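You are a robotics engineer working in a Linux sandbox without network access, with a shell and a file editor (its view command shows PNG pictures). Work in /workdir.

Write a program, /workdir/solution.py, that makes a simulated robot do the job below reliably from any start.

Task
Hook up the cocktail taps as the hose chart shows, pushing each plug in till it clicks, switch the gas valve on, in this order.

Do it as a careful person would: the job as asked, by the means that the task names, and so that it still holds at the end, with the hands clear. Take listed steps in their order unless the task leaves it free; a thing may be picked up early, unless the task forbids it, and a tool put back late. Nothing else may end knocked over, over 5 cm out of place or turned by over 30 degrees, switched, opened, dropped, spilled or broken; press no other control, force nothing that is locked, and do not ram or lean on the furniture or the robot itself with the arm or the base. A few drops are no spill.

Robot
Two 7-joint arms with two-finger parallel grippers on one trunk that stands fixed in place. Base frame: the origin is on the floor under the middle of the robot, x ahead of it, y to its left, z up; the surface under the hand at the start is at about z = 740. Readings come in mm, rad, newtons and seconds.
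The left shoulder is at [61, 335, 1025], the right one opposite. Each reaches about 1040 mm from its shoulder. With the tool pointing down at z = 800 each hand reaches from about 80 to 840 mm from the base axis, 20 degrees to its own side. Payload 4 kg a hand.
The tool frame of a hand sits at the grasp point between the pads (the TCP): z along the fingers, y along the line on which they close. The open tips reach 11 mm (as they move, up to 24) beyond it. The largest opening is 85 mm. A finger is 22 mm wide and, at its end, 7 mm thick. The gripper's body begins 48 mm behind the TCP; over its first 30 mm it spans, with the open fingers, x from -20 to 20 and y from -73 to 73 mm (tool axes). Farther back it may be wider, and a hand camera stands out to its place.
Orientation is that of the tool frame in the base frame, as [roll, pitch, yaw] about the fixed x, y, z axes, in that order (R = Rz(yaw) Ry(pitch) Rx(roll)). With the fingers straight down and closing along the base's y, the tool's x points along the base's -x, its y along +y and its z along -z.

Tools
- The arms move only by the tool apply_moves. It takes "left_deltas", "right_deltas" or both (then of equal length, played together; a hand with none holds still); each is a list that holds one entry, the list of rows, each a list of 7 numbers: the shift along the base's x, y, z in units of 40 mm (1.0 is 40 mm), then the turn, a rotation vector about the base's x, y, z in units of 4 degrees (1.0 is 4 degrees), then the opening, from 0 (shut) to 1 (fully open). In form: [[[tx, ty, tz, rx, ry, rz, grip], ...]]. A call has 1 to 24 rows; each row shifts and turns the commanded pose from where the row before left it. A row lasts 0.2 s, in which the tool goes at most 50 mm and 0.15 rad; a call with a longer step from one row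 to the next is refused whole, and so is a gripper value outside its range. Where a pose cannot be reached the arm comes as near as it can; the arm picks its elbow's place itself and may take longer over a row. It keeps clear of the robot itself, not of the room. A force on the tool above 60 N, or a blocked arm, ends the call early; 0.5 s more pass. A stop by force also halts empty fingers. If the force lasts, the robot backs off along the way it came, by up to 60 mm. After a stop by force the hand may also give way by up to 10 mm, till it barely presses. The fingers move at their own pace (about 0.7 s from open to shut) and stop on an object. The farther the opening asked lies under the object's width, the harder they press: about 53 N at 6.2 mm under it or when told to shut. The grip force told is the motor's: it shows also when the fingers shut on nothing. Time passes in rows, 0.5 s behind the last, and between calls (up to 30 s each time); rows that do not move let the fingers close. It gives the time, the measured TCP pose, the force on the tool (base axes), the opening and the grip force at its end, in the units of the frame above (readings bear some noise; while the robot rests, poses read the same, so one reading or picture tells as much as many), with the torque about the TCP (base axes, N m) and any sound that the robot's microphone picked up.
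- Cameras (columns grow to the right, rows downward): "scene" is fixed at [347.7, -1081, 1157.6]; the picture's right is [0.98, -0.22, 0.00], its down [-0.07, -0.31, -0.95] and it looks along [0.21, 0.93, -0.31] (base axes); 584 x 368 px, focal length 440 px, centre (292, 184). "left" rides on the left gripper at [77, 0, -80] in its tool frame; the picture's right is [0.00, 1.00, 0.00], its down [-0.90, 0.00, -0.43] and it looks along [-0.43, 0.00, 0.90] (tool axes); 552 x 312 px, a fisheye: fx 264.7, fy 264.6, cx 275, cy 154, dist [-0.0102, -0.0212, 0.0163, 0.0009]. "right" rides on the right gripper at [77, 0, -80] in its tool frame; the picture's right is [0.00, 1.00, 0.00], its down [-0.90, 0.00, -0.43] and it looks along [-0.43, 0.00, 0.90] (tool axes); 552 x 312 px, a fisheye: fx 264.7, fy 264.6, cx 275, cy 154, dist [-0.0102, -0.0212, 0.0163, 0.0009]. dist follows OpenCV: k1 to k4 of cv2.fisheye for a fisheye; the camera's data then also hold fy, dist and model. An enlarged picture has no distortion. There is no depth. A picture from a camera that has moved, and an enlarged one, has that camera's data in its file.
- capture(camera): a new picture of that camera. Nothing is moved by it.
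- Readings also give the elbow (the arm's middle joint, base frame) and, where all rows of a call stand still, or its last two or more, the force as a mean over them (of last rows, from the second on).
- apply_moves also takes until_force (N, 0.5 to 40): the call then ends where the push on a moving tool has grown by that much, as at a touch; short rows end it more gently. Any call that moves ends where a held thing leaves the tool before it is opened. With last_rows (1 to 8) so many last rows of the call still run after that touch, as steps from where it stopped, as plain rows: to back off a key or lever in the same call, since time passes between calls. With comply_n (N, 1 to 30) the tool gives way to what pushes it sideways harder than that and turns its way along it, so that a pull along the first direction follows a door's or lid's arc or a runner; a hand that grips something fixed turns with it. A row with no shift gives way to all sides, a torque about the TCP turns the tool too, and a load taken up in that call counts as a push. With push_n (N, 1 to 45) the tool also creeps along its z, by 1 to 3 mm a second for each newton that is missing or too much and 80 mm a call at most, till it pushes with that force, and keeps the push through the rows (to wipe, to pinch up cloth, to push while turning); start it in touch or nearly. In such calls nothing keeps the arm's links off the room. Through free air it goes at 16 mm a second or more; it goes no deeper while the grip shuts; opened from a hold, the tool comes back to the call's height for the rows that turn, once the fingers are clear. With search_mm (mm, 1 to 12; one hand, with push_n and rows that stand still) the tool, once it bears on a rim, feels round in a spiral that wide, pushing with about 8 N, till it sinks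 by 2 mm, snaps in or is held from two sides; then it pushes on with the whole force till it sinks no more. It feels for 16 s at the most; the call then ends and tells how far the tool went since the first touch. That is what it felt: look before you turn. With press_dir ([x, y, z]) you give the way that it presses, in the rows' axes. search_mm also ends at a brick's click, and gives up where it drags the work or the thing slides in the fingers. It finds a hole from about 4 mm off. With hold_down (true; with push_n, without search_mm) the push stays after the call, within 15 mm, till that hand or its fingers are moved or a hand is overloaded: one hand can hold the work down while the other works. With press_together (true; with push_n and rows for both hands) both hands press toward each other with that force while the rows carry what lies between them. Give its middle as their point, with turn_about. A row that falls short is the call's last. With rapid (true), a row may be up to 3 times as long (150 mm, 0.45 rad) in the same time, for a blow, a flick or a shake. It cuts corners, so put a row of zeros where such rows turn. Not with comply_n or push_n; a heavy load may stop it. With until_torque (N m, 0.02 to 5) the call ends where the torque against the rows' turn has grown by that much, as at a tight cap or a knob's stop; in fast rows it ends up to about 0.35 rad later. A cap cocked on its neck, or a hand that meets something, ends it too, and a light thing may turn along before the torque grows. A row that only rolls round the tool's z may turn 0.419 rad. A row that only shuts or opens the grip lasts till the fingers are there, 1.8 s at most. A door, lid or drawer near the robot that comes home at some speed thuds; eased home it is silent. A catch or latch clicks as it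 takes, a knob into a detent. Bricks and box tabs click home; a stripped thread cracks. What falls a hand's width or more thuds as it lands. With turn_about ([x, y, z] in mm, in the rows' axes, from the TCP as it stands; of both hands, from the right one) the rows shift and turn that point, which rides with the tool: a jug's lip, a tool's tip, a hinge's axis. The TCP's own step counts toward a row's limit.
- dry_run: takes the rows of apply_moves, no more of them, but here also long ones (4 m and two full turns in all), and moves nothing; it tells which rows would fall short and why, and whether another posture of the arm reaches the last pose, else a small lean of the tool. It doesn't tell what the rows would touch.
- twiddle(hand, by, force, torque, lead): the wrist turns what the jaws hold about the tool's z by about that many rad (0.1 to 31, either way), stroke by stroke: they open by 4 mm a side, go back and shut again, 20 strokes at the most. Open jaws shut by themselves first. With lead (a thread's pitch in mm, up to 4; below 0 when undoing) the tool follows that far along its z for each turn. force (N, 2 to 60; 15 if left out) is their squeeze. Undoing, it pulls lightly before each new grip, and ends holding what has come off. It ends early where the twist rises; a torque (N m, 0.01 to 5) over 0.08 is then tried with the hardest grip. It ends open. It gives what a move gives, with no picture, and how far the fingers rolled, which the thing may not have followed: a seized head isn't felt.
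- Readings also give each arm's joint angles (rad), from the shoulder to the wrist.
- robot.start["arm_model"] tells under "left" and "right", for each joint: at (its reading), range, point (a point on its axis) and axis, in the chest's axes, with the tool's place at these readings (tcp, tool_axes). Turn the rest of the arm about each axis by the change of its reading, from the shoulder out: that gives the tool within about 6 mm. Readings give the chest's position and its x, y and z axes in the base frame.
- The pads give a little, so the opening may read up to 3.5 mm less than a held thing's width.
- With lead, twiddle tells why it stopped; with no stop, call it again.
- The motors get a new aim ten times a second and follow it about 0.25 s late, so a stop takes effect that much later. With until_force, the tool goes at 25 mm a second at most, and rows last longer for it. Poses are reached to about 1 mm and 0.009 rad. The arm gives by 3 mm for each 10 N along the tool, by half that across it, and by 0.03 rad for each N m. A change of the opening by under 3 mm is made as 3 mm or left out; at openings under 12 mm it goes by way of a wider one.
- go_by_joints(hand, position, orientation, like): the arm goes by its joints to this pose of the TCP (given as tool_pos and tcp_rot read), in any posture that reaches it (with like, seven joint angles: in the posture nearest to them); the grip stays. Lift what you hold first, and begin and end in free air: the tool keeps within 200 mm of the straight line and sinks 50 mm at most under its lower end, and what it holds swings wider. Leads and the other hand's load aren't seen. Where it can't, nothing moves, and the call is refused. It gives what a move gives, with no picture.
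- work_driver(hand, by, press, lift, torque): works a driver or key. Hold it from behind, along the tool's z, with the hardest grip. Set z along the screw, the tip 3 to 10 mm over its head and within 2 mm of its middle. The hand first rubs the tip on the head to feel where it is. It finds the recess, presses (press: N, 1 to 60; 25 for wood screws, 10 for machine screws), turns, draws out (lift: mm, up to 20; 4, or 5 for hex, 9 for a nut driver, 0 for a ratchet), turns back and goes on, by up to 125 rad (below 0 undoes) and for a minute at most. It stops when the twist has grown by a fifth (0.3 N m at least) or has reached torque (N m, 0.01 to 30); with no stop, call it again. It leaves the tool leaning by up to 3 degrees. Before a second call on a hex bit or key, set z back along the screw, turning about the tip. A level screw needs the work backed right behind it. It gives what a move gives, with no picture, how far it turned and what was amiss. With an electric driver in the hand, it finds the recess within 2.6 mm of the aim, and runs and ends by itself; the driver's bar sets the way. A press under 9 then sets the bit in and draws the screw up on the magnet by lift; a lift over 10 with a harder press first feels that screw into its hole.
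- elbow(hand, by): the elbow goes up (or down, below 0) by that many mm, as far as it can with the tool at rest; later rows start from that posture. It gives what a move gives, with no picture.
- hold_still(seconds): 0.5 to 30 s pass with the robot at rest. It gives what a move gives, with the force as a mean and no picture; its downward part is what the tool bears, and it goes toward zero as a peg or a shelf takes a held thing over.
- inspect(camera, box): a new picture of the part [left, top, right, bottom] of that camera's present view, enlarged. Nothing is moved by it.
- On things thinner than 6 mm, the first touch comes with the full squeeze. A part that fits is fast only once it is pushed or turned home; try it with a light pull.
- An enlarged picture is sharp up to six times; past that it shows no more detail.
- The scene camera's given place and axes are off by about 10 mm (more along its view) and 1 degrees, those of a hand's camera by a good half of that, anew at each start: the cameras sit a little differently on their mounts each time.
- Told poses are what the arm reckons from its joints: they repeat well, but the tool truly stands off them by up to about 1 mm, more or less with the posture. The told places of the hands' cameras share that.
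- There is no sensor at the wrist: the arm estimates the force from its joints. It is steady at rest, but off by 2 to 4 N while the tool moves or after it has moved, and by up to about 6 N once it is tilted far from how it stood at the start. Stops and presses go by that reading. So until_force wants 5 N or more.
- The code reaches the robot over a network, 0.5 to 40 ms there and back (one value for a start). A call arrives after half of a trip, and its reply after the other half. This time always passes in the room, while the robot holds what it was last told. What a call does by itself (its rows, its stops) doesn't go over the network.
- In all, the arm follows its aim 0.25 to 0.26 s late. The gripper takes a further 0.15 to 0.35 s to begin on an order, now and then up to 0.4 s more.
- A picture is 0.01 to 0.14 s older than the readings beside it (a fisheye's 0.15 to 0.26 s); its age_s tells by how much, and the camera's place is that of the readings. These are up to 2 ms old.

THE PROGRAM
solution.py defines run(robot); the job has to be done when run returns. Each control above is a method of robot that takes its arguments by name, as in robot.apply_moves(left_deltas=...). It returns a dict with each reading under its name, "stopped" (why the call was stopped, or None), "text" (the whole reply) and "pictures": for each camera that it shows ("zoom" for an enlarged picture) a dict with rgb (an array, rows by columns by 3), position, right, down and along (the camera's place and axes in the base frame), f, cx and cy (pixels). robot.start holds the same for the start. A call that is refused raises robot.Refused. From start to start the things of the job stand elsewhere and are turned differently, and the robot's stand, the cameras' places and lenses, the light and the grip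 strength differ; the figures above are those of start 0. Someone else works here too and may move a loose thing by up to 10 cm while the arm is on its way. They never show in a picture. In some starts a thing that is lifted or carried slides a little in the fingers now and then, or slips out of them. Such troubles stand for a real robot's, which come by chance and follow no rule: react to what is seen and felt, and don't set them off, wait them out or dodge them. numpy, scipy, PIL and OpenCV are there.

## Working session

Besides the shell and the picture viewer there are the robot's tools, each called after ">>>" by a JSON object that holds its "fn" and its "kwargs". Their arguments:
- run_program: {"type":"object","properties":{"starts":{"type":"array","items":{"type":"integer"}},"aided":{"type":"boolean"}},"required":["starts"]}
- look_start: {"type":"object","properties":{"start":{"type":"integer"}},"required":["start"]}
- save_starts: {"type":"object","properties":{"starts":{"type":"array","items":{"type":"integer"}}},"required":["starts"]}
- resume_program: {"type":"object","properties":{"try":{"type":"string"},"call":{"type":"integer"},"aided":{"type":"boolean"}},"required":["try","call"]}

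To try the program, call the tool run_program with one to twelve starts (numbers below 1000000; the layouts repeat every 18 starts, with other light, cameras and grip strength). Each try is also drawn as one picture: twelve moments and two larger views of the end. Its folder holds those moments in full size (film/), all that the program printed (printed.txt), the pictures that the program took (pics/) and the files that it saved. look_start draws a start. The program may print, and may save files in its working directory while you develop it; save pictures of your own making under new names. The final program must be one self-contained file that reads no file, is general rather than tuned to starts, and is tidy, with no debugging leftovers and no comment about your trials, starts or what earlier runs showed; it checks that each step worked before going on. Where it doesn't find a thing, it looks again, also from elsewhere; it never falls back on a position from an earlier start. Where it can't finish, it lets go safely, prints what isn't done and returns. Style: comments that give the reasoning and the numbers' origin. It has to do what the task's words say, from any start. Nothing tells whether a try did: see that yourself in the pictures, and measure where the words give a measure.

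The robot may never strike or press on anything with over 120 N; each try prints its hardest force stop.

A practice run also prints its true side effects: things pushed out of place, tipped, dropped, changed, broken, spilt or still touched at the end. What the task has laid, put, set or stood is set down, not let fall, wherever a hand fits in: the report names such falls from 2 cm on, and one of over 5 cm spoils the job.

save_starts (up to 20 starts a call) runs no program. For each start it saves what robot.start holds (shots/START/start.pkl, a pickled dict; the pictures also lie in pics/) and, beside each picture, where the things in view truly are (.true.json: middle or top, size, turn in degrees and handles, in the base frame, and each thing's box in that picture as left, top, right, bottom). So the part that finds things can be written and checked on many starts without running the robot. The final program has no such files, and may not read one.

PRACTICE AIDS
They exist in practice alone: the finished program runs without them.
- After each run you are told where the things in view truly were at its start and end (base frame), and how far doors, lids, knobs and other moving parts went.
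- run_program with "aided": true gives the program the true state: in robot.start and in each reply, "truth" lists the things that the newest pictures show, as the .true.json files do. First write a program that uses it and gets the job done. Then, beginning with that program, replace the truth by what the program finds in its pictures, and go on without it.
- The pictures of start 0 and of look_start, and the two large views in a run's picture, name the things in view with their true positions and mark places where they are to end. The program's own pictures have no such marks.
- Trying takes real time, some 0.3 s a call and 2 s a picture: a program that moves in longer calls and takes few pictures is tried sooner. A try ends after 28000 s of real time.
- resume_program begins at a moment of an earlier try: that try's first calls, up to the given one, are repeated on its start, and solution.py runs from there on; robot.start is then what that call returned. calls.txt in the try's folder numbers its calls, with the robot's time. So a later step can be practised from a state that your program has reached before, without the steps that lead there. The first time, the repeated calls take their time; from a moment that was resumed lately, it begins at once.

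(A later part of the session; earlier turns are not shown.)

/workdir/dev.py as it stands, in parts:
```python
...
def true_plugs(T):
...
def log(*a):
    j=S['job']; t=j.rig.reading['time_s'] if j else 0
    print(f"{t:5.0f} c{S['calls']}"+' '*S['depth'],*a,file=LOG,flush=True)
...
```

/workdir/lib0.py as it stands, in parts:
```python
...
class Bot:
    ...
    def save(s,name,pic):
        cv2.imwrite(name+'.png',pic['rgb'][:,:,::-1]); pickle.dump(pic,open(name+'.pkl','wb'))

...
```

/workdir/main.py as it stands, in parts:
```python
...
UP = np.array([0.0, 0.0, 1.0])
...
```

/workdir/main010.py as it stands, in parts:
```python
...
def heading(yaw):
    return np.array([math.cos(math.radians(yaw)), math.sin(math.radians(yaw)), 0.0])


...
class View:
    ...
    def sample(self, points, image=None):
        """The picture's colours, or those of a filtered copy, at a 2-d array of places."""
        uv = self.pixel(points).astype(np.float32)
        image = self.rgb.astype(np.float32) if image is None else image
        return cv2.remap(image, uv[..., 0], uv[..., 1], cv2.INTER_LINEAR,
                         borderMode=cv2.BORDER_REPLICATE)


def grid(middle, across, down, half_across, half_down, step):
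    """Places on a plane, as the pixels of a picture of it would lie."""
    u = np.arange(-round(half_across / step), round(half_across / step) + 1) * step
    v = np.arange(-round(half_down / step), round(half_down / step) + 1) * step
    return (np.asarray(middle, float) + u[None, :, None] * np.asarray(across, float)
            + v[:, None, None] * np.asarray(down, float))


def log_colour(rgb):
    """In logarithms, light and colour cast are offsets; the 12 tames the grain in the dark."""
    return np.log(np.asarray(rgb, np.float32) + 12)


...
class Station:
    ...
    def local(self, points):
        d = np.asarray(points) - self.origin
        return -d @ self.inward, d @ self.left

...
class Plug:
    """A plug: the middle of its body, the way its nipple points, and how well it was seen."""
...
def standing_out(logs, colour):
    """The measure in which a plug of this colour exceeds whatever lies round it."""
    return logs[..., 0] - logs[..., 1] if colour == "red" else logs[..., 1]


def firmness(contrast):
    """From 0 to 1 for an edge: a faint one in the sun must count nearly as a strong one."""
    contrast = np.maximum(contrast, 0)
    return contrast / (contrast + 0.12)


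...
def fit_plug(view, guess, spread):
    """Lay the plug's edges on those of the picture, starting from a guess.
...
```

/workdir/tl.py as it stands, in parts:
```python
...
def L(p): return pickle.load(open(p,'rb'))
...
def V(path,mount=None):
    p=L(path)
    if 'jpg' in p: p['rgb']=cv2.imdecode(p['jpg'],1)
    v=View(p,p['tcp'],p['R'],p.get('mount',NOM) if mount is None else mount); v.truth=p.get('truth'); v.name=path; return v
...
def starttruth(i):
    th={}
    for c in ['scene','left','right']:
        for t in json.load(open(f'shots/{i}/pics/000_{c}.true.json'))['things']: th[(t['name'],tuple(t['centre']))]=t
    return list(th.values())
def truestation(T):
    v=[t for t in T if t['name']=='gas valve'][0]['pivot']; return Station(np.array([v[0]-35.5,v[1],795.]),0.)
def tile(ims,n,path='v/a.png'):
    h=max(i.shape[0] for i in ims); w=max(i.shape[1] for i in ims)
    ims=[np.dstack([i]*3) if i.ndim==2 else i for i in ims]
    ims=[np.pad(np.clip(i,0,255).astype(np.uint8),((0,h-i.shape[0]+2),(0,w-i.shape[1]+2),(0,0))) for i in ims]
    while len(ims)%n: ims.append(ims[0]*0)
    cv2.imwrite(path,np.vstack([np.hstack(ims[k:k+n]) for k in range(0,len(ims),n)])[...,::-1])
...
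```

```bash
cd /workdir; cat src/c_station.py; cat dev.py; cat tl.py; cat lg.py; cat build.sh py
```

```text
# ---------------------------------------------------------------------------- the units

@dataclass
class Station:
    """The row of units: the middle between the GAS sockets, and the way plugs go in."""
    origin: np.ndarray
    yaw: float

    @property
    def inward(self):
        return heading(self.yaw)

    @property
    def left(self):
        return heading(self.yaw + 90)

    def place(self, out, side, height):
        """The point `out` before the fronts, `side` left of GAS, `height` over the table."""
        return self.origin - out * self.inward + side * self.left + (height - SOCKET_HEIGHT) * UP

    def local(self, points):
        d = np.asarray(points) - self.origin
        return -d @ self.inward, d @ self.left

    def on_counter(self, points, margin):
        """Whether places lie on the free counter, `margin` inside its three edges."""
        out, side = self.local(points)
        return ((out > 8) & (out < COUNTER_DEPTH - margin)
                & (side < COUNTER_ENDS[0] - margin) & (side > COUNTER_ENDS[1] + margin))

    def socket(self, port):
        side = -UNIT_PITCH * (port // 2) + (-SOCKET_SIDE if port % 2 else SOCKET_SIDE)
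        return self.place(0, side, SOCKET_HEIGHT)


def find_station(views):
    """Roughly place the row by its red, yellow, green and blue labels, or give None.

    The kegs and the chart have these colours too, but only the labels stand in one
    line at the labels' height with bare steel right under them.
    """
    step = 4.0
    places = grid([650, 0, 0], [0, 1, 0], [1, 0, 0], 720, 300, step)
    label, steel = places + (TABLE + LABEL_HEIGHT) * UP, places + (TABLE + 35) * UP
    evidence = np.zeros((4,) + places.shape[:2], np.float32)
    for view in views:
        tint = chroma(log_colour(view.sample(label))) - chroma(log_colour(view.sample(steel)))
        seen = view.shows(label) & view.shows(steel)
        for k, hue in enumerate(LABEL_HUES):
            strength = (np.clip(hue_strength(tint, hue) / 0.3, 0, 1) * seen).astype(np.float32)
            strip = cv2.blur(strength, (int(112 / step) | 1, 3))
            evidence[k] = np.maximum(evidence[k], cv2.GaussianBlur(strip, (0, 0), 1.0))
    best = (0.0, None)
    for yaw in np.arange(-20.0, 20.1, 1.0):
        shifted = []
        for k in range(4):
            dx, dy, _ = -heading(yaw + 90) * UNIT_PITCH * k / step
            shifted.append(cv2.warpAffine(evidence[k], np.float32([[1, 0, -dy], [0, 1, -dx]]),
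                                          evidence.shape[:0:-1]))
        total = np.sqrt(np.array(shifted)).mean(0)      # the root favours all four over a few
        at = np.unravel_index(total.argmax(), total.shape)
        if total[at] > best[0]:
            best = (total[at], Station(places[at] + (TABLE + SOCKET_HEIGHT) * UP, yaw))
    return best[1] if best[0] > 0.5 else None


def find_socket(view, station, guess, reach):
    """Where the view's ray to the socket near `guess` meets the fronts, or None.

    A socket is a dark hole in a brass hexagon 17 mm across; the brass tells it from
    the letters and screws beside it.
    """
    step, ring = 0.25, 7.5
    places = grid(guess, -station.left, -UP, reach + 13, reach + 13, step)
    logs = log_colour(view.sample(places))
    radius = np.linalg.norm(grid([0, 0], [1, 0], [0, 1], 13, 13, step), axis=-1)

    def mean_over(values, inner, outer):
        weight = np.clip((outer - radius) / step, 0, 1) * np.clip((radius - inner) / step, 0, 1)
        return cv2.filter2D(values, -1, (weight / weight.sum()).astype(np.float32))

    red, warm = logs[..., 0].copy(), logs[..., 0] - logs[..., 2]
    hole = mean_over(red, HOLE_RADIUS, ring) - mean_over(red, -1, HOLE_RADIUS)
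    brass = mean_over(warm, 5.5, 8.0) - mean_over(warm, 10.5, 13.0)
    allowed = (np.abs(places - guess).max(-1) <= reach) & (brass > 0.1) & view.shows(places, 12)
    hole = np.where(allowed, hole, 0)
    at = np.unravel_index(hole.argmax(), hole.shape)
    return places[at] if hole[at] > 0.15 else None


def sight_sockets(view, station, reach):
    """The sockets that a view shows near where they are expected, as (port, pixel)."""
    sightings = []
    for port in range(len(PORTS)):
        guess = station.socket(port)
        # Farther off or at a flatter angle a hole is only a few pixels wide.
        line = guess - view.position
        if view.shows(guess, 20) and np.linalg.norm(line) < 380 and unit(line) @ station.inward > 0.4:
            found = find_socket(view, station, guess, reach)
            if found is not None:
                sightings.append((port, view.pixel(found)))
    return sightings


def calibrate(views, station, told):
    """Fit the row's place and both cameras' mounts to the sockets seen in the views.

    `views` holds (hand, view) and `told` the mounts as the robot tells them. Gives the
    station, the mounts and for each hand how many sightings agree with the fit.
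    """
    def unpack(p):
        mounts = {hand: (told[hand][0] + q[:3],
                         Rotation.from_rotvec(q[3:], degrees=True).as_matrix() @ told[hand][1])
                  for hand, q in zip(told, p[4:].reshape(2, 6))}
        return Station(station.origin + p[:3], station.yaw + p[3]), mounts

    def misses(p, sightings):
        """By how many mm each sighting's ray passes its socket."""
        row, mounts = unpack(p)
        gaps = []
        for hand, view, port, pixel in sightings:
            view = view.remounted(mounts[hand])
            gaps.append(np.cross(row.socket(port) - view.position, view.ray(pixel)))
        return np.reshape(gaps, (-1, 3))

    # What may be expected of each unknown: the labels give the row to 20 mm and 2 degrees,
    # the table's height is told, and the mounts are off by about 6 mm and 0.6 degrees.
    spread = np.array([20, 20, 1, 2] + ([6] * 3 + [0.6] * 3) * 2)
    p = np.zeros(len(spread))
    for reach, tolerance in ((26, 2.0), (5, 0.7)):
        row, mounts = unpack(p)
        sightings = [(hand, view, *s) for hand, view in views
                     for s in sight_sockets(view.remounted(mounts[hand]), row, reach)]
        p = least_squares(lambda p: np.r_[misses(p, sightings).ravel() / tolerance, p / spread],
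                          p, loss="cauchy", x_scale=spread).x
    good = np.linalg.norm(misses(p, sightings), axis=1) < 2
    counts = {hand: sum(ok for ok, s in zip(good, sightings) if s[0] == hand) for hand in told}
    return (*unpack(p), counts)


import pickle, time, sys, numpy as np, cv2, traceback
import main
from main import *
def true_plugs(T):
    out=[]; hoses=[t for t in T if 'hose' in t['name']]
    for t in T:
        if 'plug' not in t['name']: continue
        c=np.array(t['centre']); best=(1e9,None,None)
        for k,h in enumerate(hoses):
            if h['name'][0]!=t['name'][0]: continue
            for e in h['corners'][:2]:
                d=abs(np.linalg.norm(c-e)-25.5)
                if d<best[0]: best=(d,np.array(e),tuple(h['centre']))
        if best[0]>3: yaw=None
        else:
            d=c-best[1]; yaw=np.degrees(np.arctan2(d[1],d[0]))
            e=(t['yaw']+90-yaw+90)%180-90
            if abs(e)<4: yaw+=e
        out.append(dict(colour=t['name'].split()[0],c=c,yaw=yaw,hose=best[2]))
    return out
S={'n':0,'calls':0,'job':None,'depth':0}
LOG=None
def log(*a):
    j=S['job']; t=j.rig.reading['time_s'] if j else 0
    print(f"{t:5.0f} c{S['calls']}"+' '*S['depth'],*a,file=LOG,flush=True)
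def fmt(x):
    st=S['job'].station if S['job'] else None
    if isinstance(x,Plug):
        if x.at is None: return f"<{x.colour[0]} ?>"
        o,s=st.local(x.at); return f"<{x.colour[0]} {o:.0f},{s:.0f} y{x.yaw:.0f} s{x.score:.2f}>"
    if isinstance(x,Grip): return f"[{x.hand} a{x.along} o{x.opening} {'up' if x.upright else 'tow'} {np.round(x.pose.angles[1:])} c{x.cost:.0f}]"
    if isinstance(x,TopView): return 'top'
    if isinstance(x,np.ndarray):
        if x.shape==(3,) and st is not None and x[2]>500: return '(%.1f,%.1f,%.1f)'%(*st.local(x),x[2]-740)
        return str(x.round(1))
    if isinstance(x,(list,tuple)): return '('+' '.join(fmt(y) for y in x)+')'
    if isinstance(x,float): return f'{x:.1f}'
    return str(x)
def hook(robot,save=True):
    """Log what the program does and save every view it takes."""
    global LOG; LOG=open('log.txt','w')
    for name in ('capture','inspect','apply_moves','go_by_joints','hold_still','elbow','dry_run'):
        def wrapf(f,name):
            def g(**k):
                S['calls']+=1
                try: r=f(**k)
                except robot.Refused as e: log('REFUSED',name,str(e)[:150]); raise
                if 'truth' in r: S['truth']=r['truth']
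                extra=[l[:170] for l in r['text'].split('\n') if l and not l.startswith(('left_','right_','chest','time_s')) and name not in('capture','inspect')]
                if extra: log('!',*extra,*[f"{h} F{r[h+'_ft_force']} g{r[h+'_finger_gap']}" for h in HANDS if h+'_deltas' in k])
                if any('reach' in l for l in extra): log('  joints',*[np.round(r[h+'_joint angles'],1) for h in HANDS],*[r[h+'_tool_pos'] for h in HANDS])
                return r
            return g
        setattr(robot,name,wrapf(getattr(robot,name),name))
    for name in ('capture','zoom'):
        def wrapv(f):
            def g(self,hand,*a,**k):
                v=f(self,hand,*a,**k); S['n']+=1
                fr=sys._getframe(1); tag=fr.f_code.co_name
                if tag=='look_down':
                    while tag in('look_down','<listcomp>'): fr=fr.f_back; tag=fr.f_code.co_name
                p=dict(v.picture); p.update(tcp=v.tcp,R=v.tool_axes,mount=self.mount[hand],truth=S.get('truth'),hand=hand,gap=self.gap(hand),time=self.reading['time_s'],station=(S['job'].station.origin,S['job'].station.yaw) if S['job'].station else None)
                ok,buf=cv2.imencode('.jpg',p.pop('rgb'),[1,97]); p['jpg']=buf
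                if save: pickle.dump(p,open(f"v{S['n']:03d}_{tag.replace('_','')}_{hand}.pkl",'wb'))
                return v
            return g
        setattr(Rig,name,wrapv(getattr(Rig,name)))
    def trace(cls,name,before=True,after=None):
        f=getattr(cls,name,None)
        if f is None: return
        def g(self,*a,**k):
            if isinstance(self,Job): S['job']=self
            if before: log(name,*map(fmt,a)); S['depth']+=1
            try: r=f(self,*a,**k)
            finally:
                if before: S['depth']-=1
            if after: log(name,'->',after(self,a,r))
            return r
        setattr(cls,name,g)
    res=lambda s,a,r: fmt(r)
    trace(Job,'find_units',False,lambda s,a,r:s.station); trace(Job,'read_links',False,lambda s,a,r:s.links)
    trace(Job,'calibrate',False,lambda s,a,r:f"{s.station.origin.round(1)} {s.station.yaw:.2f} {[s.rig.mount[h][0].round(1) for h in HANDS]}")
    trace(Job,'survey',False,lambda s,a,r:f"v{S['n']} "+' '.join(map(fmt,s.bench.loose)))
    trace(Job,'choose',False,res); trace(Job,'poise'); trace(Job,'fetch')
    trace(Job,'look_closely',False,lambda s,a,r:f"v{S['n']} {fmt(r)} {fmt(a[1])}")
    trace(Job,'close_on',False,lambda s,a,r:f"{fmt(a[0])} {r} gap {s.rig.gap(a[0].hand)} dz {(s.rig.at(a[0].hand)-a[0].pose.at).round(1)}")
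    trace(Job,'tow',False,lambda s,a,r:fmt(a[1])); trace(Job,'draw_out',True,res); trace(Job,'insert',True,res)
    trace(Job,'sight_held',False,lambda s,a,r:f"v{S['n']} mid {a[0].middle.round(1)} tilt {np.degrees(np.arctan2(a[0].axis[2],-a[0].axis[0])):.1f} gap {s.rig.gap(a[0].hand)} sock {(r-a[2]).round(1)}")
    trace(Job,'push_home',False,lambda s,a,r:f"{r} tcp {fmt(s.rig.at(a[0] if isinstance(a[0],str) else a[0].hand))}")
    for n in ('look_at_port','look_at_valve','turn_valve','check'): trace(Job,n,False,lambda s,a,r:f"v{S['n']} {fmt(a)} {fmt(r)}")
    f=Job.seek
    def seek(self,plugs,tops):
        f(self,plugs,tops)
        if len(tops)==1: log('watch',f"v{S['n']}",fmt(plugs))
    Job.seek=seek
    g=Job.hook_up
    def hook_up(self):
        pickle.dump(dict(station=self.station,mount=self.rig.mount,links=self.links,lens=self.rig.lens,shoulder=self.rig.shoulder,start={k:v for k,v in robot.start.items() if k in('arm_model','pictures')}),open('state.pkl','wb'))
        g(self)
    Job.hook_up=hook_up
def run(robot):
    hook(robot); t=time.time()
    try: main.run(robot)
    except Exception: traceback.print_exc(file=LOG); traceback.print_exc(limit=-2)
    j=S['job']; print('seated',sorted(j.bench.seated) if j.bench else None,'real',round(time.time()-t)); LOG.close()
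import pickle, json, glob, time
from main import *
from dev import true_plugs
np.set_printoptions(suppress=True,linewidth=170)
def L(p): return pickle.load(open(p,'rb'))
def R_of(e): return Rotation.from_euler('xyz',e).as_matrix()
NOM=(np.array([77.,0,-80]),np.array([[0,1,0],[-0.9028,0,-0.43],[-0.43,0,0.9028]]).T)
def V(path,mount=None):
    p=L(path)
    if 'jpg' in p: p['rgb']=cv2.imdecode(p['jpg'],1)
    v=View(p,p['tcp'],p['R'],p.get('mount',NOM) if mount is None else mount); v.truth=p.get('truth'); v.name=path; return v
def startviews(i):
    s=L(f'shots/{i}/start.pkl')
    return [View(s['pictures'][h],np.array(s[h+'_tool_pos']),R_of(s[h+'_tcp_rot']),NOM) for h in('left','right')]
def starttruth(i):
    th={}
    for c in ['scene','left','right']:
        for t in json.load(open(f'shots/{i}/pics/000_{c}.true.json'))['things']: th[(t['name'],tuple(t['centre']))]=t
    return list(th.values())
def truestation(T):
    v=[t for t in T if t['name']=='gas valve'][0]['pivot']; return Station(np.array([v[0]-35.5,v[1],795.]),0.)
def tile(ims,n,path='v/a.png'):
    h=max(i.shape[0] for i in ims); w=max(i.shape[1] for i in ims)
    ims=[np.dstack([i]*3) if i.ndim==2 else i for i in ims]
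    ims=[np.pad(np.clip(i,0,255).astype(np.uint8),((0,h-i.shape[0]+2),(0,w-i.shape[1]+2),(0,0))) for i in ims]
    while len(ims)%n: ims.append(ims[0]*0)
    cv2.imwrite(path,np.vstack([np.hstack(ims[k:k+n]) for k in range(0,len(ims),n)])[...,::-1])
def calibrated(run):
    import os
    c=f'{run}/cal.pkl'
    if os.path.exists(c): return L(c)
    T=L(f'{run}/truth0.pkl'); ts=truestation(T)
    vs=[(f.split('_')[-1][:-4],V(f)) for f in sorted(glob.glob(f'{run}/v*calib*'))]
    told={h:v.picture['mount'] for h,v in vs}; m={}
    st,m0,_=calibrate(vs,ts,told)
    for h in told:
        S=[(v,*s) for hh,v in vs if hh==h for s in sight_sockets(v.remounted(m0[h]),st,5)]
        def un(p): return (told[h][0]+p[:3],Rotation.from_rotvec(p[3:],degrees=True).as_matrix()@told[h][1])
        def res(p): return np.r_[np.ravel([np.cross(ts.socket(k)-v.remounted(un(p)).position,v.remounted(un(p)).ray(px)) for v,k,px in S])/.7,p/([6]*3+[.6]*3)]
        m[h]=un(least_squares(res,np.zeros(6),loss='cauchy').x)
    pickle.dump((T,ts,m),open(c,'wb')); return T,ts,m
def hand_of(f): return f.split('_')[-1][:-4]
def overlay(v,p,crop=None):
    im=v.rgb.copy(); line=p.at-v.position
    rows,_,_=plug_edges(line@p.axis/np.linalg.norm(np.cross(line,p.axis))); side=unit(np.cross(p.axis,line))
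    r=rows.reshape(-1,5)
    for u in v.pixel(p.at+r[:,:3]@np.array([p.axis,side,np.cross(p.axis,side)])): cv2.circle(im,tuple(np.rint(u).astype(int)),1,(0,255,0),-1)
    return im
import sys,re
f=sys.argv[1]; a=float(sys.argv[2]) if len(sys.argv)>2 else 0; b=float(sys.argv[3]) if len(sys.argv)>3 else 1e9
W=int(sys.argv[4]) if len(sys.argv)>4 else 200
prev=None
for l in open(f if f.endswith('txt') else f'runs/{f}/log.txt'):
    l=l.rstrip(); m=re.match(r'\s*(\d+) c(\d+)',l)
    if m and not a<=int(m[1])<=b: continue
    l=re.sub(r"(left|right) joints allow a turn about the tool's z of: \[[^\]]*\] ?",'',l)
    l=re.sub(r"stops so far: \d+(, the hardest at \d+ N)? ?",'',l)
    if re.search(r'! ?((left|right) F|$)',l): continue
    l=l.replace('the force on the tool changed by as much as was asked','TOUCH').replace('tool went since the first touch','went')
    l=re.sub(r"; the commanded pose .*?(?= (left|right) F)",'',l); l=re.sub(r"stopped in row 4 \(\w+ hand\): it sank and bears again.*?(?= (left|right) F)",'sank',l)
    l=re.sub(r'stopped in row (\d+) \(\w+ hand\):',r'r\1',l); l=re.sub(r'\(the readings are.*?\)','',l)
    if re.search(r'heard: snap sank|push_home -> True|insert -> True',l) and W<=200:
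        if 'push_home' not in l: continue
    l=re.sub(r' s0\.[78]\d>','>',l).replace(' -> ',' ').replace('look_closely','lc').replace('[ 8. -0.]','').replace('[8. 0.]','').replace('a-2.0 o28 ','').replace('right','R').replace('left','L')
    l=re.sub(r' dz \[.*? +(-?[\d.]+) *\]$',r' dz\1',l); l=re.sub(r' +',' ',l).strip()
    if re.search(r'draw_out \[|fetch <',l) and W<=200: continue
    key=re.sub(r'^\d+ c\d+ \w+ v\d+','',l)
    if key!=prev: print(l[:W])
    prev=key
#!/bin/sh
cd /workdir; cat src/*.py > main.py; python3 -c "import main"
#!/bin/sh
cd /workdir; PYTHONPATH=/workdir:$PYTHONPATH exec python3 "$@"
```

```bash
cd /workdir; ls runs runs/010_start0 | head -40; ls shots; cat > /tmp/lay.py <<'E'
from tl import *
for i in range(18):
    T=starttruth(i); st=truestation(T); P=true_plugs(T)
    print(i,'face x %.0f y %.0f'%tuple(st.origin[:2]), end=' | ')
    H={}
    for p in P: H.setdefault(p['hose'],[]).append(p)
    rows=[]
    for k,ps in H.items():
        ps=sorted(ps,key=lambda p:-p['c'][1])
        rows.append((np.mean([st.local(p['c'])[0] for p in ps]),ps[0]['colour'][0]+' '+' '.join('%.0f,%.0f/%s'%(*st.local(p['c']),'?' if p['yaw'] is None else '%.0f'%p['yaw']) for p in ps)))
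    print(' | '.join(r[1] for r in sorted(rows)))
E
./py /tmp/lay.py
```

```text
runs:
002_start0
003_start0
003_start1
003_start2
003_start3
003_start4
003_start5
003_start6
003_start7
003_start8
004_start0
004_start3
005_start3
006_start3
007_start2
008_start0
008_start10
008_start12
008_start16
008_start3
008_start4
008_start5
008_start9
009_start3
010_start0
010_start3
010_start5
010_start9
011_start9

runs/010_start0:
calls.txt
film
film.png
log.txt
pics
printed.txt
solution.py
state.pkl
0
1
10
11
12
13
14
15
16
17
2
3
4
5
6
7
8
9
0 face x 620 y 190 | w 144,-20/101 36,-564/-79 | r 170,62/95 110,-490/-84 | w 174,-177/79 166,-729/-81 | r 230,19/95 124,-523/-69 | w 262,-65/90 256,-620/-90
1 face x 620 y 240 | r 80,-85/93 46,-638/-87 | w 112,73/? 264,25/? 162,-117/90 156,-670/-95 | r 186,-42/90 176,-597/-86 | w 214,-467/-119 | w 294,-530/-92
2 face x 720 y 190 | r 194,-27/? 34,-123/87 54,-678/-93 | w 118,-551/-92 | w 90,3/? 238,-103/? 246,-217/103 126,-758/-82 | r 214,-575/-106 | w 252,-657/-93
3 face x 620 y 240 | r 78,-683/-95 | r 142,97/92 38,-129/? 56,-451/-79 | w 130,-586/-100 | w 210,49/? 44,-37/? 206,-215/83 160,-766/-80 | w 282,-501/-99
4 face x 670 y 240 | w 28,64/80 36,-478/-72 | r 192,-57/119 62,-586/-88 | r 194,-188/106 92,-733/-83 | w 202,-82/97 148,-634/-81 | w 246,-15/89 258,-570/-92
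5 face x 520 y 190 | r 44,102/85 72,-452/-96 | r 168,-162/95 80,-709/-84 | w 20,-38/? 256,-87/? 216,-137/112 124,-674/-94 | w 284,-641/-90 | w 298,-508/-128
6 face x 570 y 340 | w 226,-18/? 38,-53/89 50,-608/-92 | r 176,101/101 74,-445/-80 | r 188,-127/107 146,-679/-89 | w 220,-206/89 224,-761/-90 | w 276,-570/-95
7 face x 570 y 290 | r 58,118/91 46,-437/-90 | r 182,-129/101 74,-673/-80 | w 228,-14/99 144,-562/-81 | w 238,-145/97 168,-696/-83 | w 282,-15/91 270,-570/-88
8 face x 620 y 340 | r 76,-553/-94 | r 104,91/89 42,1/? 108,-464/-91 | w 152,-64/91 142,-619/-88 | w 240,-13/? 218,-89/90 216,-644/-90 | w 290,-566/-97
9 face x 570 y 340 | r 92,-109/95 36,-662/-85 | r 176,-156/97 80,-701/-82 | w 116,53/89 176,-24/? 138,-500/-99 | w 238,-203/81 216,-755/-90 | w 282,-569/-101
10 face x 620 y 190 | r 76,-532/-95 | w 138,-572/-97 | r 30,21/? 216,-40/92 188,-594/-88 | w 76,-21/? 270,-27/88 290,-582/-92 | w 244,-144/90 238,-699/-88
11 face x 520 y 240 | w 32,-58/91 26,-613/-90 | r 94,-569/-93 | r 72,-15/? 172,-27/88 184,-582/-92 | w 264,-73/? 230,-87/90 232,-642/-90 | w 286,-628/-92
12 face x 570 y 190 | r 114,-729/-96 | w 120,-12/93 198,-95/? 42,-561/-80 | r 156,65/? 50,-178/? 182,-479/-113 | w 286,-172/104 218,-721/-91 | w 288,-642/-103
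13 face x 670 y 290 | r 114,59/94 14,-483/-72 | w 160,-15/88 22,-213/? 58,-554/-66 | w 158,-740/-95 | r 188,-109/92 168,-664/-88 | w 266,-169/93 240,-724/-88
14 face x 570 y 190 | w 156,68/101 52,-477/-79 | r 196,-15/103 68,-555/-78 | r 274,-187/124 142,-712/-88 | w 218,-100/91 210,-655/-90 | w 258,2/88 274,-553/-92
15 face x 520 y 290 | r 44,-60/89 48,-615/-91 | w 138,31/88 154,-524/-89 | r 236,-9/90 126,-549/-69 | w 212,-747/-85 | w 290,-75/91 186,-198/? 276,-630/-88
16 face x 570 y 290 | w 82,87/89 28,-462/-90 | r 72,-650/-84 | r 150,-99/99 16,-107/? 128,-652/-92 | w 210,12/94 182,-542/-86 | w 242,-173/93 210,-727/-85
17 face x 670 y 240 | r 72,-638/-92 | w 130,14/98 58,-537/-79 | r 56,-82/? 192,-90/90 184,-645/-90 | w 224,-117/89 230,-672/-92 | w 260,-39/89 268,-594/-92
```

View /workdir/start0/pics/000_scene.png

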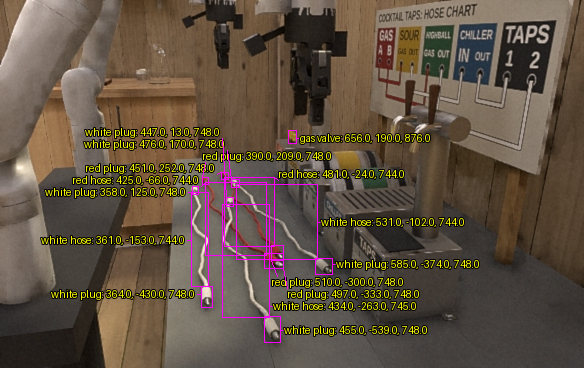

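```bash
cd /workdir; cat /tmp/d.py; nproc; ls runs/010_start0 | sed 's/v[0-9]*_//' | sort | uniq -c; cat > /tmp/names.py <<'E'
from tl import *
for t in starttruth(0):
    if 'plug' not in t['name'] and 'hose' not in t['name']: print(t)
E
./py /tmp/names.py
```

```text
from tl import *
import sys
from multiprocessing import Pool
def truth_of(v,st):
    out=[]
    for p in true_plugs(v.truth):
        if p['c'][2]<760 and p['c'][2]>740: out.append(p)
    return out
def work(f):
    v=V(f); st=Station(*v.picture['station'])
    mid=v.position+v.axes[:,2]*(748-v.position[2])/v.axes[2,2]
    hover='closely' in f
    top=TopView(v,mid,*((55,55) if hover else (200,180)),st)
    T=truth_of(v,st); res=[]; hit=set()
    for col in ('red','white'):
        for p in top.plugs(col,3 if hover else 10):
            if p.score<0.45: continue
            d=[np.linalg.norm((p.at+2.5*p.axis-t['c'])[:2]) if t['colour']==col else 999 for t in T]
            k=int(np.argmin(d)) if d else -1
            ok=k>=0 and d[k]<10
            if ok: hit.add(k)
            res.append((f,hover,col,p.at,p.axis,p.score,ok,None if not ok or T[k]['yaw'] is None else wrap(p.yaw-T[k]['yaw'])))
    for k,t in enumerate(T):
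        if k not in hit and top.covers(t['c']+np.array([[25,25,0],[-25,-25,0],[25,-25,0],[-25,25,0]])).all(): res.append((f,hover,t['colour'],t['c'],None,0,True,None))
    return res
if __name__=='__main__':
    fs=[]
    for run,last in (('0',104),('3',100),('5',103),('9',230)):
        for f in sorted(glob.glob(f'runs/010_start{run}/v*')):
            n=int(f.split('/')[-1][1:4])
            if n<=last and ('closely' in f or 'watch' in f or ('survey' in f and n%2==0)): fs.append(f)
    print(len(fs))
    with Pool(2) as p: R=sum(p.map(work,fs),[])
    pickle.dump(R,open('/tmp/det.pkl','wb'))
    for hover in (False,True):
        r=[x for x in R if x[1]==hover]
        t=np.array([x[5] for x in r if x[6]]); fa=np.array([x[5] for x in r if not x[6]])
        print('hover',hover,'true',len(t),'hist',np.histogram(t,[0,.45,.55,.6,.65,.7,.75,1])[0],'false',np.histogram(fa,[0,.45,.55,.6,.65,.7,.75,1])[0],'flips',sum(1 for x in r if x[7] is not None and abs(x[7])>90))
2
      4 calibrate_left.pkl
      4 calibrate_right.pkl
      1 calls.txt
      1 film
      1 film.png
      1 log.txt
      4 lookclosely_left.pkl
     17 lookclosely_right.pkl
      1 pics
      1 printed.txt
      2 readlinks_right.pkl
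     40 seek_left.pkl
      1 seek_right.pkl
      6 sightheld_left.pkl
      6 sightheld_right.pkl
      1 solution.py
      1 state.pkl
     86 survey_left.pkl
     86 survey_right.pkl
     12 watch_left.pkl
{'name': 'gas valve', 'centre': [656.0, 190.0, 876.0], 'moves': 'turns', 'axis': [0.0, 0.0, 1.0], 'pivot': [656.0, 190.0, 857.0], 'now': 0.0, 'shut_open': [0.0, 90.0], 'box': [548, 177, 567, 193]}
```

```bash
cd /workdir; cat > /tmp/s.py <<'E'
from tl import *
ims=[cv2.imread(f'shots/{i}/pics/000_{c}.png')[...,::-1] for i,c in ((8,'scene'),(8,'left'),(5,'scene'),(14,'left'))]
tile(ims,2)
E
./py /tmp/s.py
```

```text
(no output)
```

View /workdir/v/a.png

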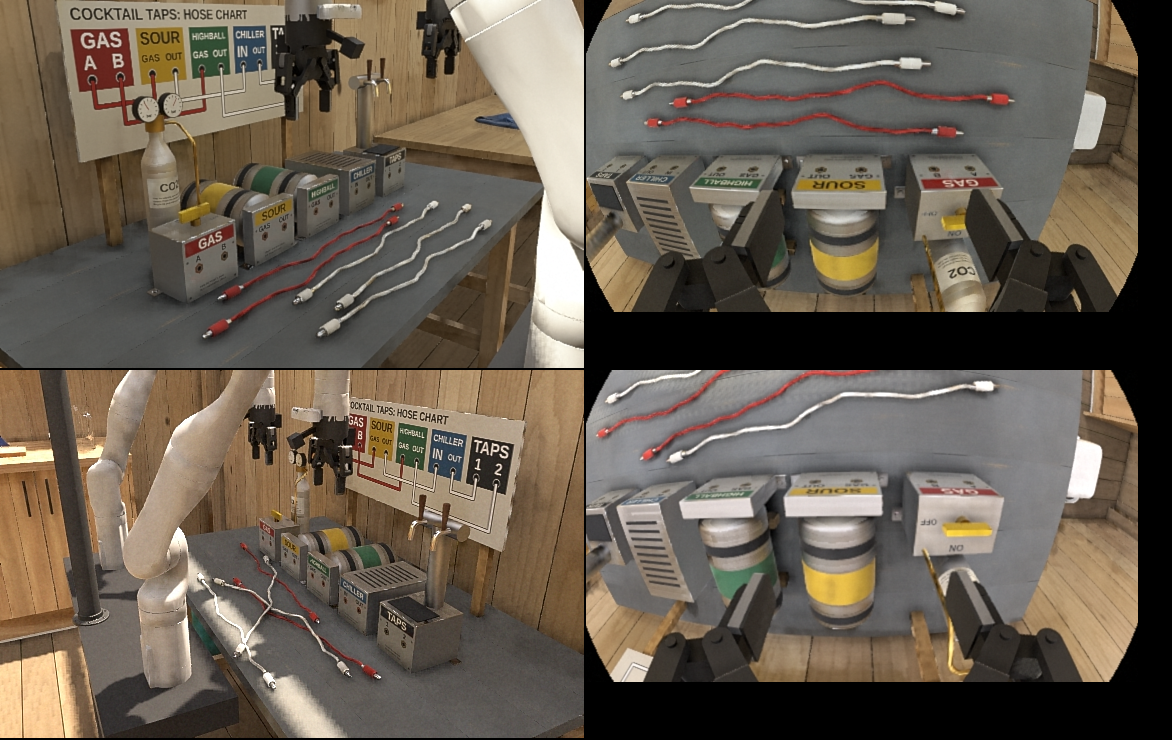

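```bash
cd /workdir; cat > /tmp/f.py <<'E'
from tl import *
R=L('/tmp/det.pkl')
def trail(view, plug):
    """How clearly a hose leads away behind the plug"""
    side=heading(plug.yaw+90); best=[]
    for bend in np.arange(-0.012,0.0121,0.003):
        a=np.arange(34,60,4.)
        line=plug.at-a[:,None]*plug.axis+(bend*(a-24)**2)[:,None]*side-np.outer(np.clip((a-24)/30,0,1)*4,UP)
        l=standing_out(log_colour(view.sample(line[:,None]+np.array([-7,-1.5,0,1.5,7])[:,None]*side)),plug.colour)
        best.append(firmness(l[:,1:4].mean(1)-l[:,[0,4]].max(1)).mean())
    return max(best)
rows=[]; vs={}
for f,hover,col,at,axis,score,ok,dy in R:
    if axis is None: continue
    if f not in vs: vs={f:V(f)}
    v=vs[f]
    if ok and dy is None: continue
    if ok and abs(dy)>90: axis=-axis
    fits=[fit_plug(v,Plug(col,at,w*axis),(4,3,0,8,0)) for w in(1,-1)]
    rows.append((hover,ok,score,fits[0].score,fits[1].score,trail(v,fits[0]),trail(v,fits[1]),col=='red'))
rows=np.array(rows,float); np.save('/tmp/f.npy',rows)
t=rows[rows[:,1]==1]
for k in (0,0.05,0.1,0.15,0.2,0.3,0.5):
    d=t[:,3]-t[:,4]+k*(t[:,5]-t[:,6]); print(k,len(t),(d<0).sum(),np.sort(d)[:8].round(2))
print(np.percentile(t[:,5],[1,5,25,50]).round(2),np.percentile(t[:,6],[50,75,95,99]).round(2))
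fa=rows[rows[:,1]==0]; print(len(fa)); print(fa[np.argsort(-fa[:,2])][:12].round(2))
E
time ./py /tmp/f.py
```

```text
0 266 24 [-0.11 -0.07 -0.05 -0.05 -0.05 -0.05 -0.04 -0.03]
0.05 266 17 [-0.11 -0.09 -0.05 -0.04 -0.04 -0.04 -0.03 -0.03]
0.1 266 12 [-0.13 -0.11 -0.06 -0.06 -0.04 -0.04 -0.02 -0.02]
0.15 266 10 [-0.17 -0.1  -0.08 -0.06 -0.06 -0.04 -0.02 -0.02]
0.2 266 9 [-0.21 -0.1  -0.1  -0.08 -0.06 -0.04 -0.02 -0.02]
0.3 266 9 [-0.29 -0.14 -0.11 -0.1  -0.06 -0.04 -0.02 -0.01]
0.5 266 8 [-0.45 -0.23 -0.19 -0.09 -0.06 -0.05 -0.02 -0.01]
[0.02 0.23 0.62 0.79] [0.03 0.06 0.31 0.81]
96
[[0.   0.   0.69 0.69 0.68 0.04 0.84 0.  ]
 [0.   0.   0.65 0.68 0.63 0.37 0.12 0.  ]
 [0.   0.   0.61 0.63 0.59 0.1  0.45 0.  ]
 [0.   0.   0.61 0.62 0.62 0.57 0.31 1.  ]
 [0.   0.   0.61 0.61 0.6  0.76 0.48 0.  ]
 [0.   0.   0.61 0.61 0.59 0.7  0.46 0.  ]
 [0.   0.   0.6  0.63 0.63 0.77 0.79 1.  ]
 [0.   0.   0.59 0.62 0.59 0.74 0.78 1.  ]
 [0.   0.   0.59 0.59 0.58 0.8  0.42 0.  ]
 [0.   0.   0.58 0.59 0.57 0.04 0.62 1.  ]
 [0.   0.   0.58 0.61 0.58 0.16 0.47 1.  ]
 [0.   0.   0.58 0.6  0.57 0.15 0.01 1.  ]]
real	0m15.534s
user	0m13.297s
sys	0m2.272s
```

```bash
cd /workdir; cat >> /tmp/f.py <<'E'
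ims=[];i=-1
for f,hover,col,at,axis,score,ok,dy in R:
    if axis is None or (ok and dy is None): continue
    i+=1; r=rows[i]
    if ok and r[3]-r[4]+0.2*(r[5]-r[6])<0.03:
        if abs(dy)>90: axis=-axis
        v=V(f); im=v.sample(grid(at,axis,-heading(math.degrees(math.atan2(axis[1],axis[0]))+90),70,35,0.5)); ims.append(im); print(f[-40:],at.round(),r[2:7].round(2))
tile(ims,4)
E
./py /tmp/f.py | tail -20
```

```text
 [0.   0.   0.61 0.61 0.59 0.7  0.46 0.  ]
 [0.   0.   0.6  0.63 0.63 0.77 0.79 1.  ]
 [0.   0.   0.59 0.62 0.59 0.74 0.78 1.  ]
 [0.   0.   0.59 0.59 0.58 0.8  0.42 0.  ]
 [0.   0.   0.58 0.59 0.57 0.04 0.62 1.  ]
 [0.   0.   0.58 0.61 0.58 0.16 0.47 1.  ]
 [0.   0.   0.58 0.6  0.57 0.15 0.01 1.  ]]
runs/010_start3/v019_watch_right.pkl [ 565. -208.  748.] [0.73 0.73 0.73 0.15 0.02]
runs/010_start3/v024_survey_right.pkl [ 556. -207.  748.] [0.7  0.69 0.71 0.39 0.81]
runs/010_start3/v037_watch_right.pkl [ 554. -208.  748.] [0.68 0.68 0.7  0.32 0.22]
runs/010_start3/v039_watch_right.pkl [380.  20. 748.] [0.49 0.49 0.47 0.03 0.02]
runs/010_start3/v042_survey_right.pkl [ 561. -177.  748.] [0.64 0.62 0.65 0.   0.03]
runs/010_start3/v050_survey_right.pkl [ 560. -177.  748.] [0.56 0.58 0.6  0.03 0.02]
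runs/010_start3/v074_survey_right.pkl [ 560. -178.  748.] [0.6  0.58 0.61 0.11 0.03]
runs/010_start9/v071_watch_right.pkl [363. 166. 748.] [0.56 0.7  0.67 0.74 0.8 ]
runs/010_start9/v071_watch_right.pkl [333. 134. 748.] [0.47 0.42 0.47 0.44 0.45]
runs/010_start9/v098_survey_left.pkl [361. 142. 748.] [0.59 0.61 0.66 0.02 0.81]
runs/010_start9/v104_watch_left.pkl [360. 143. 748.] [0.7  0.7  0.7  0.36 0.72]
runs/010_start9/v105_watch_left.pkl [360. 143. 748.] [0.69 0.71 0.71 0.81 0.82]
runs/010_start9/v108_survey_right.pkl [ 427. -341.  748.] [0.54 0.43 0.54 0.29 0.25]
```

View /workdir/v/a.png

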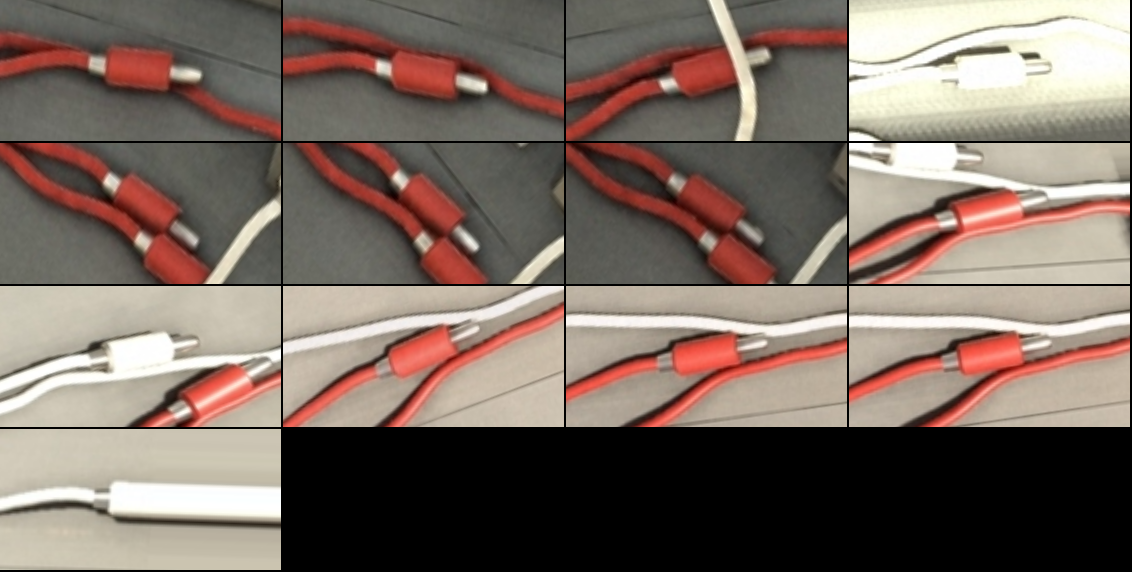

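```bash
cd /workdir; cat > /tmp/f2.py <<'E'
from tl import *
R=L('/tmp/det.pkl')
def trail(view, plug, mode):
    logs=lambda pts: standing_out(log_colour(view.sample(pts)),plug.colour)
    root=plug.at-24*plug.axis; best=[]
    for turn in range(-40,41,10):
        way,side=heading(plug.yaw+180+turn),heading(plug.yaw+90+turn)
        l=logs(grid(root+mode[0]*way-1.5*UP,side,way,7,mode[0]-3,3.5))
        c=l[:,2]-(l[:,[0,4]].min(1) if mode[1]==0 else l[:,[0,4]].mean(1))
        best.append(np.exp(np.log(firmness(c-mode[2])+0.1).mean())-0.1)
    return max(best)
modes=[(a,b,c) for a in (13.5,17,20.5) for b in (0,1) for c in (0.0,0.08)]
rows=[]; vs={}
for f,hover,col,at,axis,score,ok,dy in R:
    if axis is None or not ok or dy is None: continue
    if f not in vs: vs={f:V(f)}
    v=vs[f]
    if abs(dy)>90: axis=-axis
    fits=[fit_plug(v,Plug(col,at,w*axis),(4,3,0,8,0)) for w in(1,-1)]
    rows.append([fits[0].score-fits[1].score]+[trail(v,fits[0],m)-trail(v,fits[1],m) for m in modes])
rows=np.array(rows)
for j,m in enumerate(modes):
    for k in (0.15,0.3):
        d=rows[:,0]+k*rows[:,j+1]; print(m,k,(d<0).sum(),(d<0.03).sum(),np.sort(d)[:5].round(2))
E
time ./py /tmp/f2.py
```

```text
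(13.5, 0, 0.0) 0.15 15 25 [-0.12 -0.07 -0.06 -0.06 -0.05]
(13.5, 0, 0.0) 0.3 13 23 [-0.13 -0.11 -0.08 -0.07 -0.04]
(13.5, 0, 0.08) 0.15 14 22 [-0.12 -0.07 -0.07 -0.06 -0.04]
(13.5, 0, 0.08) 0.3 11 21 [-0.13 -0.12 -0.09 -0.08 -0.07]
(13.5, 1, 0.0) 0.15 9 20 [-0.1  -0.05 -0.04 -0.04 -0.04]
(13.5, 1, 0.0) 0.3 7 16 [-0.11 -0.1  -0.09 -0.03 -0.02]
(13.5, 1, 0.08) 0.15 8 21 [-0.1  -0.06 -0.05 -0.05 -0.03]
(13.5, 1, 0.08) 0.3 8 14 [-0.12 -0.09 -0.08 -0.06 -0.06]
(17, 0, 0.0) 0.15 16 25 [-0.12 -0.08 -0.06 -0.06 -0.05]
(17, 0, 0.0) 0.3 15 23 [-0.14 -0.13 -0.07 -0.06 -0.04]
(17, 0, 0.08) 0.15 16 23 [-0.12 -0.1  -0.06 -0.05 -0.04]
(17, 0, 0.08) 0.3 13 21 [-0.18 -0.14 -0.08 -0.07 -0.06]
(17, 1, 0.0) 0.15 12 20 [-0.11 -0.07 -0.05 -0.04 -0.04]
(17, 1, 0.0) 0.3 9 17 [-0.13 -0.11 -0.1  -0.06 -0.05]
(17, 1, 0.08) 0.15 12 20 [-0.1  -0.08 -0.07 -0.04 -0.03]
(17, 1, 0.08) 0.3 8 13 [-0.14 -0.11 -0.1  -0.08 -0.06]
(20.5, 0, 0.0) 0.15 18 25 [-0.16 -0.09 -0.06 -0.05 -0.05]
(20.5, 0, 0.0) 0.3 17 24 [-0.22 -0.16 -0.06 -0.05 -0.05]
(20.5, 0, 0.08) 0.15 15 25 [-0.16 -0.1  -0.06 -0.05 -0.04]
(20.5, 0, 0.08) 0.3 15 24 [-0.22 -0.2  -0.09 -0.08 -0.06]
(20.5, 1, 0.0) 0.15 12 20 [-0.15 -0.08 -0.05 -0.03 -0.03]
(20.5, 1, 0.0) 0.3 7 20 [-0.19 -0.14 -0.08 -0.05 -0.04]
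(20.5, 1, 0.08) 0.15 12 21 [-0.14 -0.08 -0.05 -0.03 -0.03]
(20.5, 1, 0.08) 0.3 7 15 [-0.18 -0.15 -0.09 -0.08 -0.08]
real	0m22.681s
user	0m21.036s
sys	0m1.638s
```

```bash
cd /workdir; grep -h close_on runs/010_start*/log.txt | sed 's/.*\[\(left\|right\) \(a[-0-9.]*\).*\] \(True\|False\) gap \([0-9.]*\).*/\2 \3 \4/' | sort | uniq -c | sort -k2,2 -k4,4n | awk '{printf "%s:%s:%s(%s) ",$2,$3,$4,$1}'; echo; grep -h "heard" runs/011_start9/log.txt runs/010_start0/log.txt | head -3 | cut -c1-330; grep -h "stopped" runs/010_start*/log.txt | sed 's/.*stopped/stopped/; s/[0-9.-]\+/N/g' | cut -c1-110 | sort | uniq -c | sort -rn | head; cat src/d_chart.py | head -30
```

```text
a-2.0:True:0.0(1) a-2.0:True:14.7(3) a-2.0:False:14.8(1) a-2.0:True:14.8(3) a-2.0:True:14.9(2) a-2.0:True:15.1(2) a-2.0:True:15.3(2) a-2.0:True:15.4(1) a-2.0:True:15.6(3) a-2.0:True:15.7(3) a-2.0:True:16.0(7) a-2.0:True:16.1(5) a-2.0:False:28.1(1) a-30:False:0.0(1) a-30:False:4.8(1) a-30:True:5.1(1) a-30:True:8.7(1) a-30:True:9.2(1) a-30:True:9.3(1) a-6:True:0.0(1) a-6:False:15.7(1) a-6:True:15.9(1) a-6:True:16.0(1) a-6:False:23.3(1) a2:True:14.7(1) a2:True:16.0(1) a2:True:16.1(1) a30:True:0.0(1) a30:True:4.8(1) a30:True:7.7(1) a30:True:7.9(2) a30:False:8.1(2) a30:True:9.1(1) 
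   95 c56  ! right joints allow a turn about the tool's z of: [2.793, -4.014] the right tool went since the first touch: [11.1, 0.1, 0.8] heard: snap stopped in row 4 (right hand): it sank and bears again, or is held from two sides; the commanded pose is now the measured one right F[-4.2, 1.2, 1.3] g14.9
  124 c74  ! left joints allow a turn about the tool's z of: [4.189, -2.443] the left tool went since the first touch: [19.3, 1.3, 2.9] heard: snap stopped in row 4 (left hand): it sank and bears again, or is held from two sides; the commanded pose is now the measured one left F[-2.9, 1.8, -0.1] g15.1
  209 c125  ! right joints allow a turn about the tool's z of: [2.618, -4.189] the right tool went since the first touch: [18.1, -0.4, 1.4] heard: snap stopped in row 4 (right hand): it sank and bears again, or is held from two sides; the commanded pose is now the measured one right F[-4.3, 0.3, 0.4] g16.1
     18 stopped in row N (right hand): it sank and bears again, or is held from two sides; the commanded pose is now t
     17 stopped in row N (left hand): it sank and bears again, or is held from two sides; the commanded pose is now th
     11 stopped in row N (right hand): the force on the tool changed by as much as was asked; the commanded pose now l
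      3 stopped in row N (left hand): the force on the tool changed by as much as was asked; the commanded pose now li
      2 stopped in row N (right hand): the force on the tool passed its limit at N N (the readings are from after the 
      1 stopped in row N (right hand): the held thing left the tool; the commanded pose is now the measured one right 
      1 stopped in row N (right hand): the arm was blocked; the commanded pose is now the measured one right F[N, N, N
      1 stopped in row N (left hand): the held thing left the tool; the commanded pose is now the measured one left F[
# ---------------------------------------------------------------------------- the chart

def chart_blocks(view, station):
    """Flatten the chart: give the places of a picture of it, 100 pixels to a block, or None.

    The chart stands upright behind the row. Its distance does not matter, so the view
    is cast on any plane along the row and scaled by the blocks found there.
    """
    middle = view.position + 500 * station.inward
    places = grid(middle, -station.left, -UP, 640, 300, 2.0)
    logs = log_colour(view.sample(places))
    seen = view.shows(places)
    tint = chroma(logs)
    light = logs.mean(-1)
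    tint -= np.median(tint[seen & (light > np.percentile(light[seen], 40))], axis=0) * 0.5
    blobs = []
    for hue in LABEL_HUES[[0, 2, 3]]:           # the wooden wall is too like the yellow block
        mask = ((hue_strength(tint, hue) > 0.2) & seen).astype(np.uint8)
        mask = cv2.morphologyEx(mask, cv2.MORPH_CLOSE, np.ones((1, 5), np.uint8))
        filled = np.zeros_like(mask)
        outlines, _ = cv2.findContours(mask, cv2.RETR_EXTERNAL, cv2.CHAIN_APPROX_SIMPLE)
        cv2.drawContours(filled, outlines, -1, 1, -1)
        filled = cv2.morphologyEx(filled, cv2.MORPH_OPEN, np.ones((13, 13), np.uint8))
        boxes = cv2.connectedComponentsWithStats(filled)[2][1:, :4].astype(float)
        # Each block goes by the middle of its top edge: below, lines of its colour hang on.
        blobs.append([(np.array([u + (width - 1) / 2, v]), width) for u, v, width, height in boxes
                      if 0.6 < width / height < 1.6])
    best = (0.25, None)
    for red, red_width in blobs[0]:
        for green, green_width in blobs[1]:grep: runs/011_start9/log.txt: No such file or directory
```

```bash
cd /workdir; grep -h "changed by as much\|left the tool" runs/010_start*/log.txt | sed 's/.*stopped/stopped/' | cut -c1-260 | head -6; tail -8 runs/010_start0/printed.txt | cut -c1-200; cat x1.py | head -50
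```

```text
stopped in row 5 (right hand): the force on the tool changed by as much as was asked; the commanded pose now lies on the row's line, as far along as the tool got right F[-0.7, 1.7, 3.7] g20.4
stopped in row 22 (right hand): the force on the tool changed by as much as was asked; the commanded pose now lies on the row's line, as far along as the tool got right F[3.8, 5.6, 0.3] g4.8
stopped in row 6 (right hand): the force on the tool changed by as much as was asked; the commanded pose now lies on the row's line, as far along as the tool got right F[1.1, -7.9, -1.1] g16.1
stopped in row 6 (right hand): the force on the tool changed by as much as was asked; the commanded pose now lies on the row's line, as far along as the tool got right F[2.3, 0.8, 5.6] g23.3
stopped in row 6 (right hand): the force on the tool changed by as much as was asked; the commanded pose now lies on the row's line, as far along as the tool got right F[0.2, 1.8, 0.2] g7.9
stopped in row 6 (left hand): the held thing left the tool; the commanded pose is now the measured one left F[1.0, 0.1, 0.8] g0.0
Stopped: a white plug for CHILLER OUT can't be taken
Not done: plug into CHILLER OUT, gas valve on
seated [0, 1, 2, 3, 4, 5, 6, 8, 9] real 2031
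import pickle, numpy as np, re
def run(robot):
    h='left'; r=robot.start
    def show(tag):
        t=np.array(r[h+'_tool_pos']); P=[np.array(x['centre']) for x in r.get('truth',[]) if 'plug' in x['name']]
        p=min(P,key=lambda c:np.linalg.norm(c-t)) if P else None
        print(tag,'tcp',t,'pitch %.1f'%np.degrees(r[h+'_tcp_rot'][1]),'F',r[h+'_ft_force'],'T',r[h+'_torque'][1],'g',r[h+'_finger_gap'],r[h+'_grip_force'],p,re.findall('heard: \w+',r['text']),(r['stopped'] or '')[:30],list(r['pictures']))
    show('s')
    for k in range(16):
        d=2.0 if abs(r[h+'_ft_force'][0])<30 else 1.0
        r=robot.apply_moves(left_deltas=[[[d/40,0,0,0,0,0,0]]+[[0]*7]*2]); show(k)
        if r['stopped'] or 'snap' in r['text']: break
    for k in range(9):
        r=robot.apply_moves(left_deltas=[[[-2/40,0,0,0,0,0,0]]+[[0]*7]*2]); show(-k)
```

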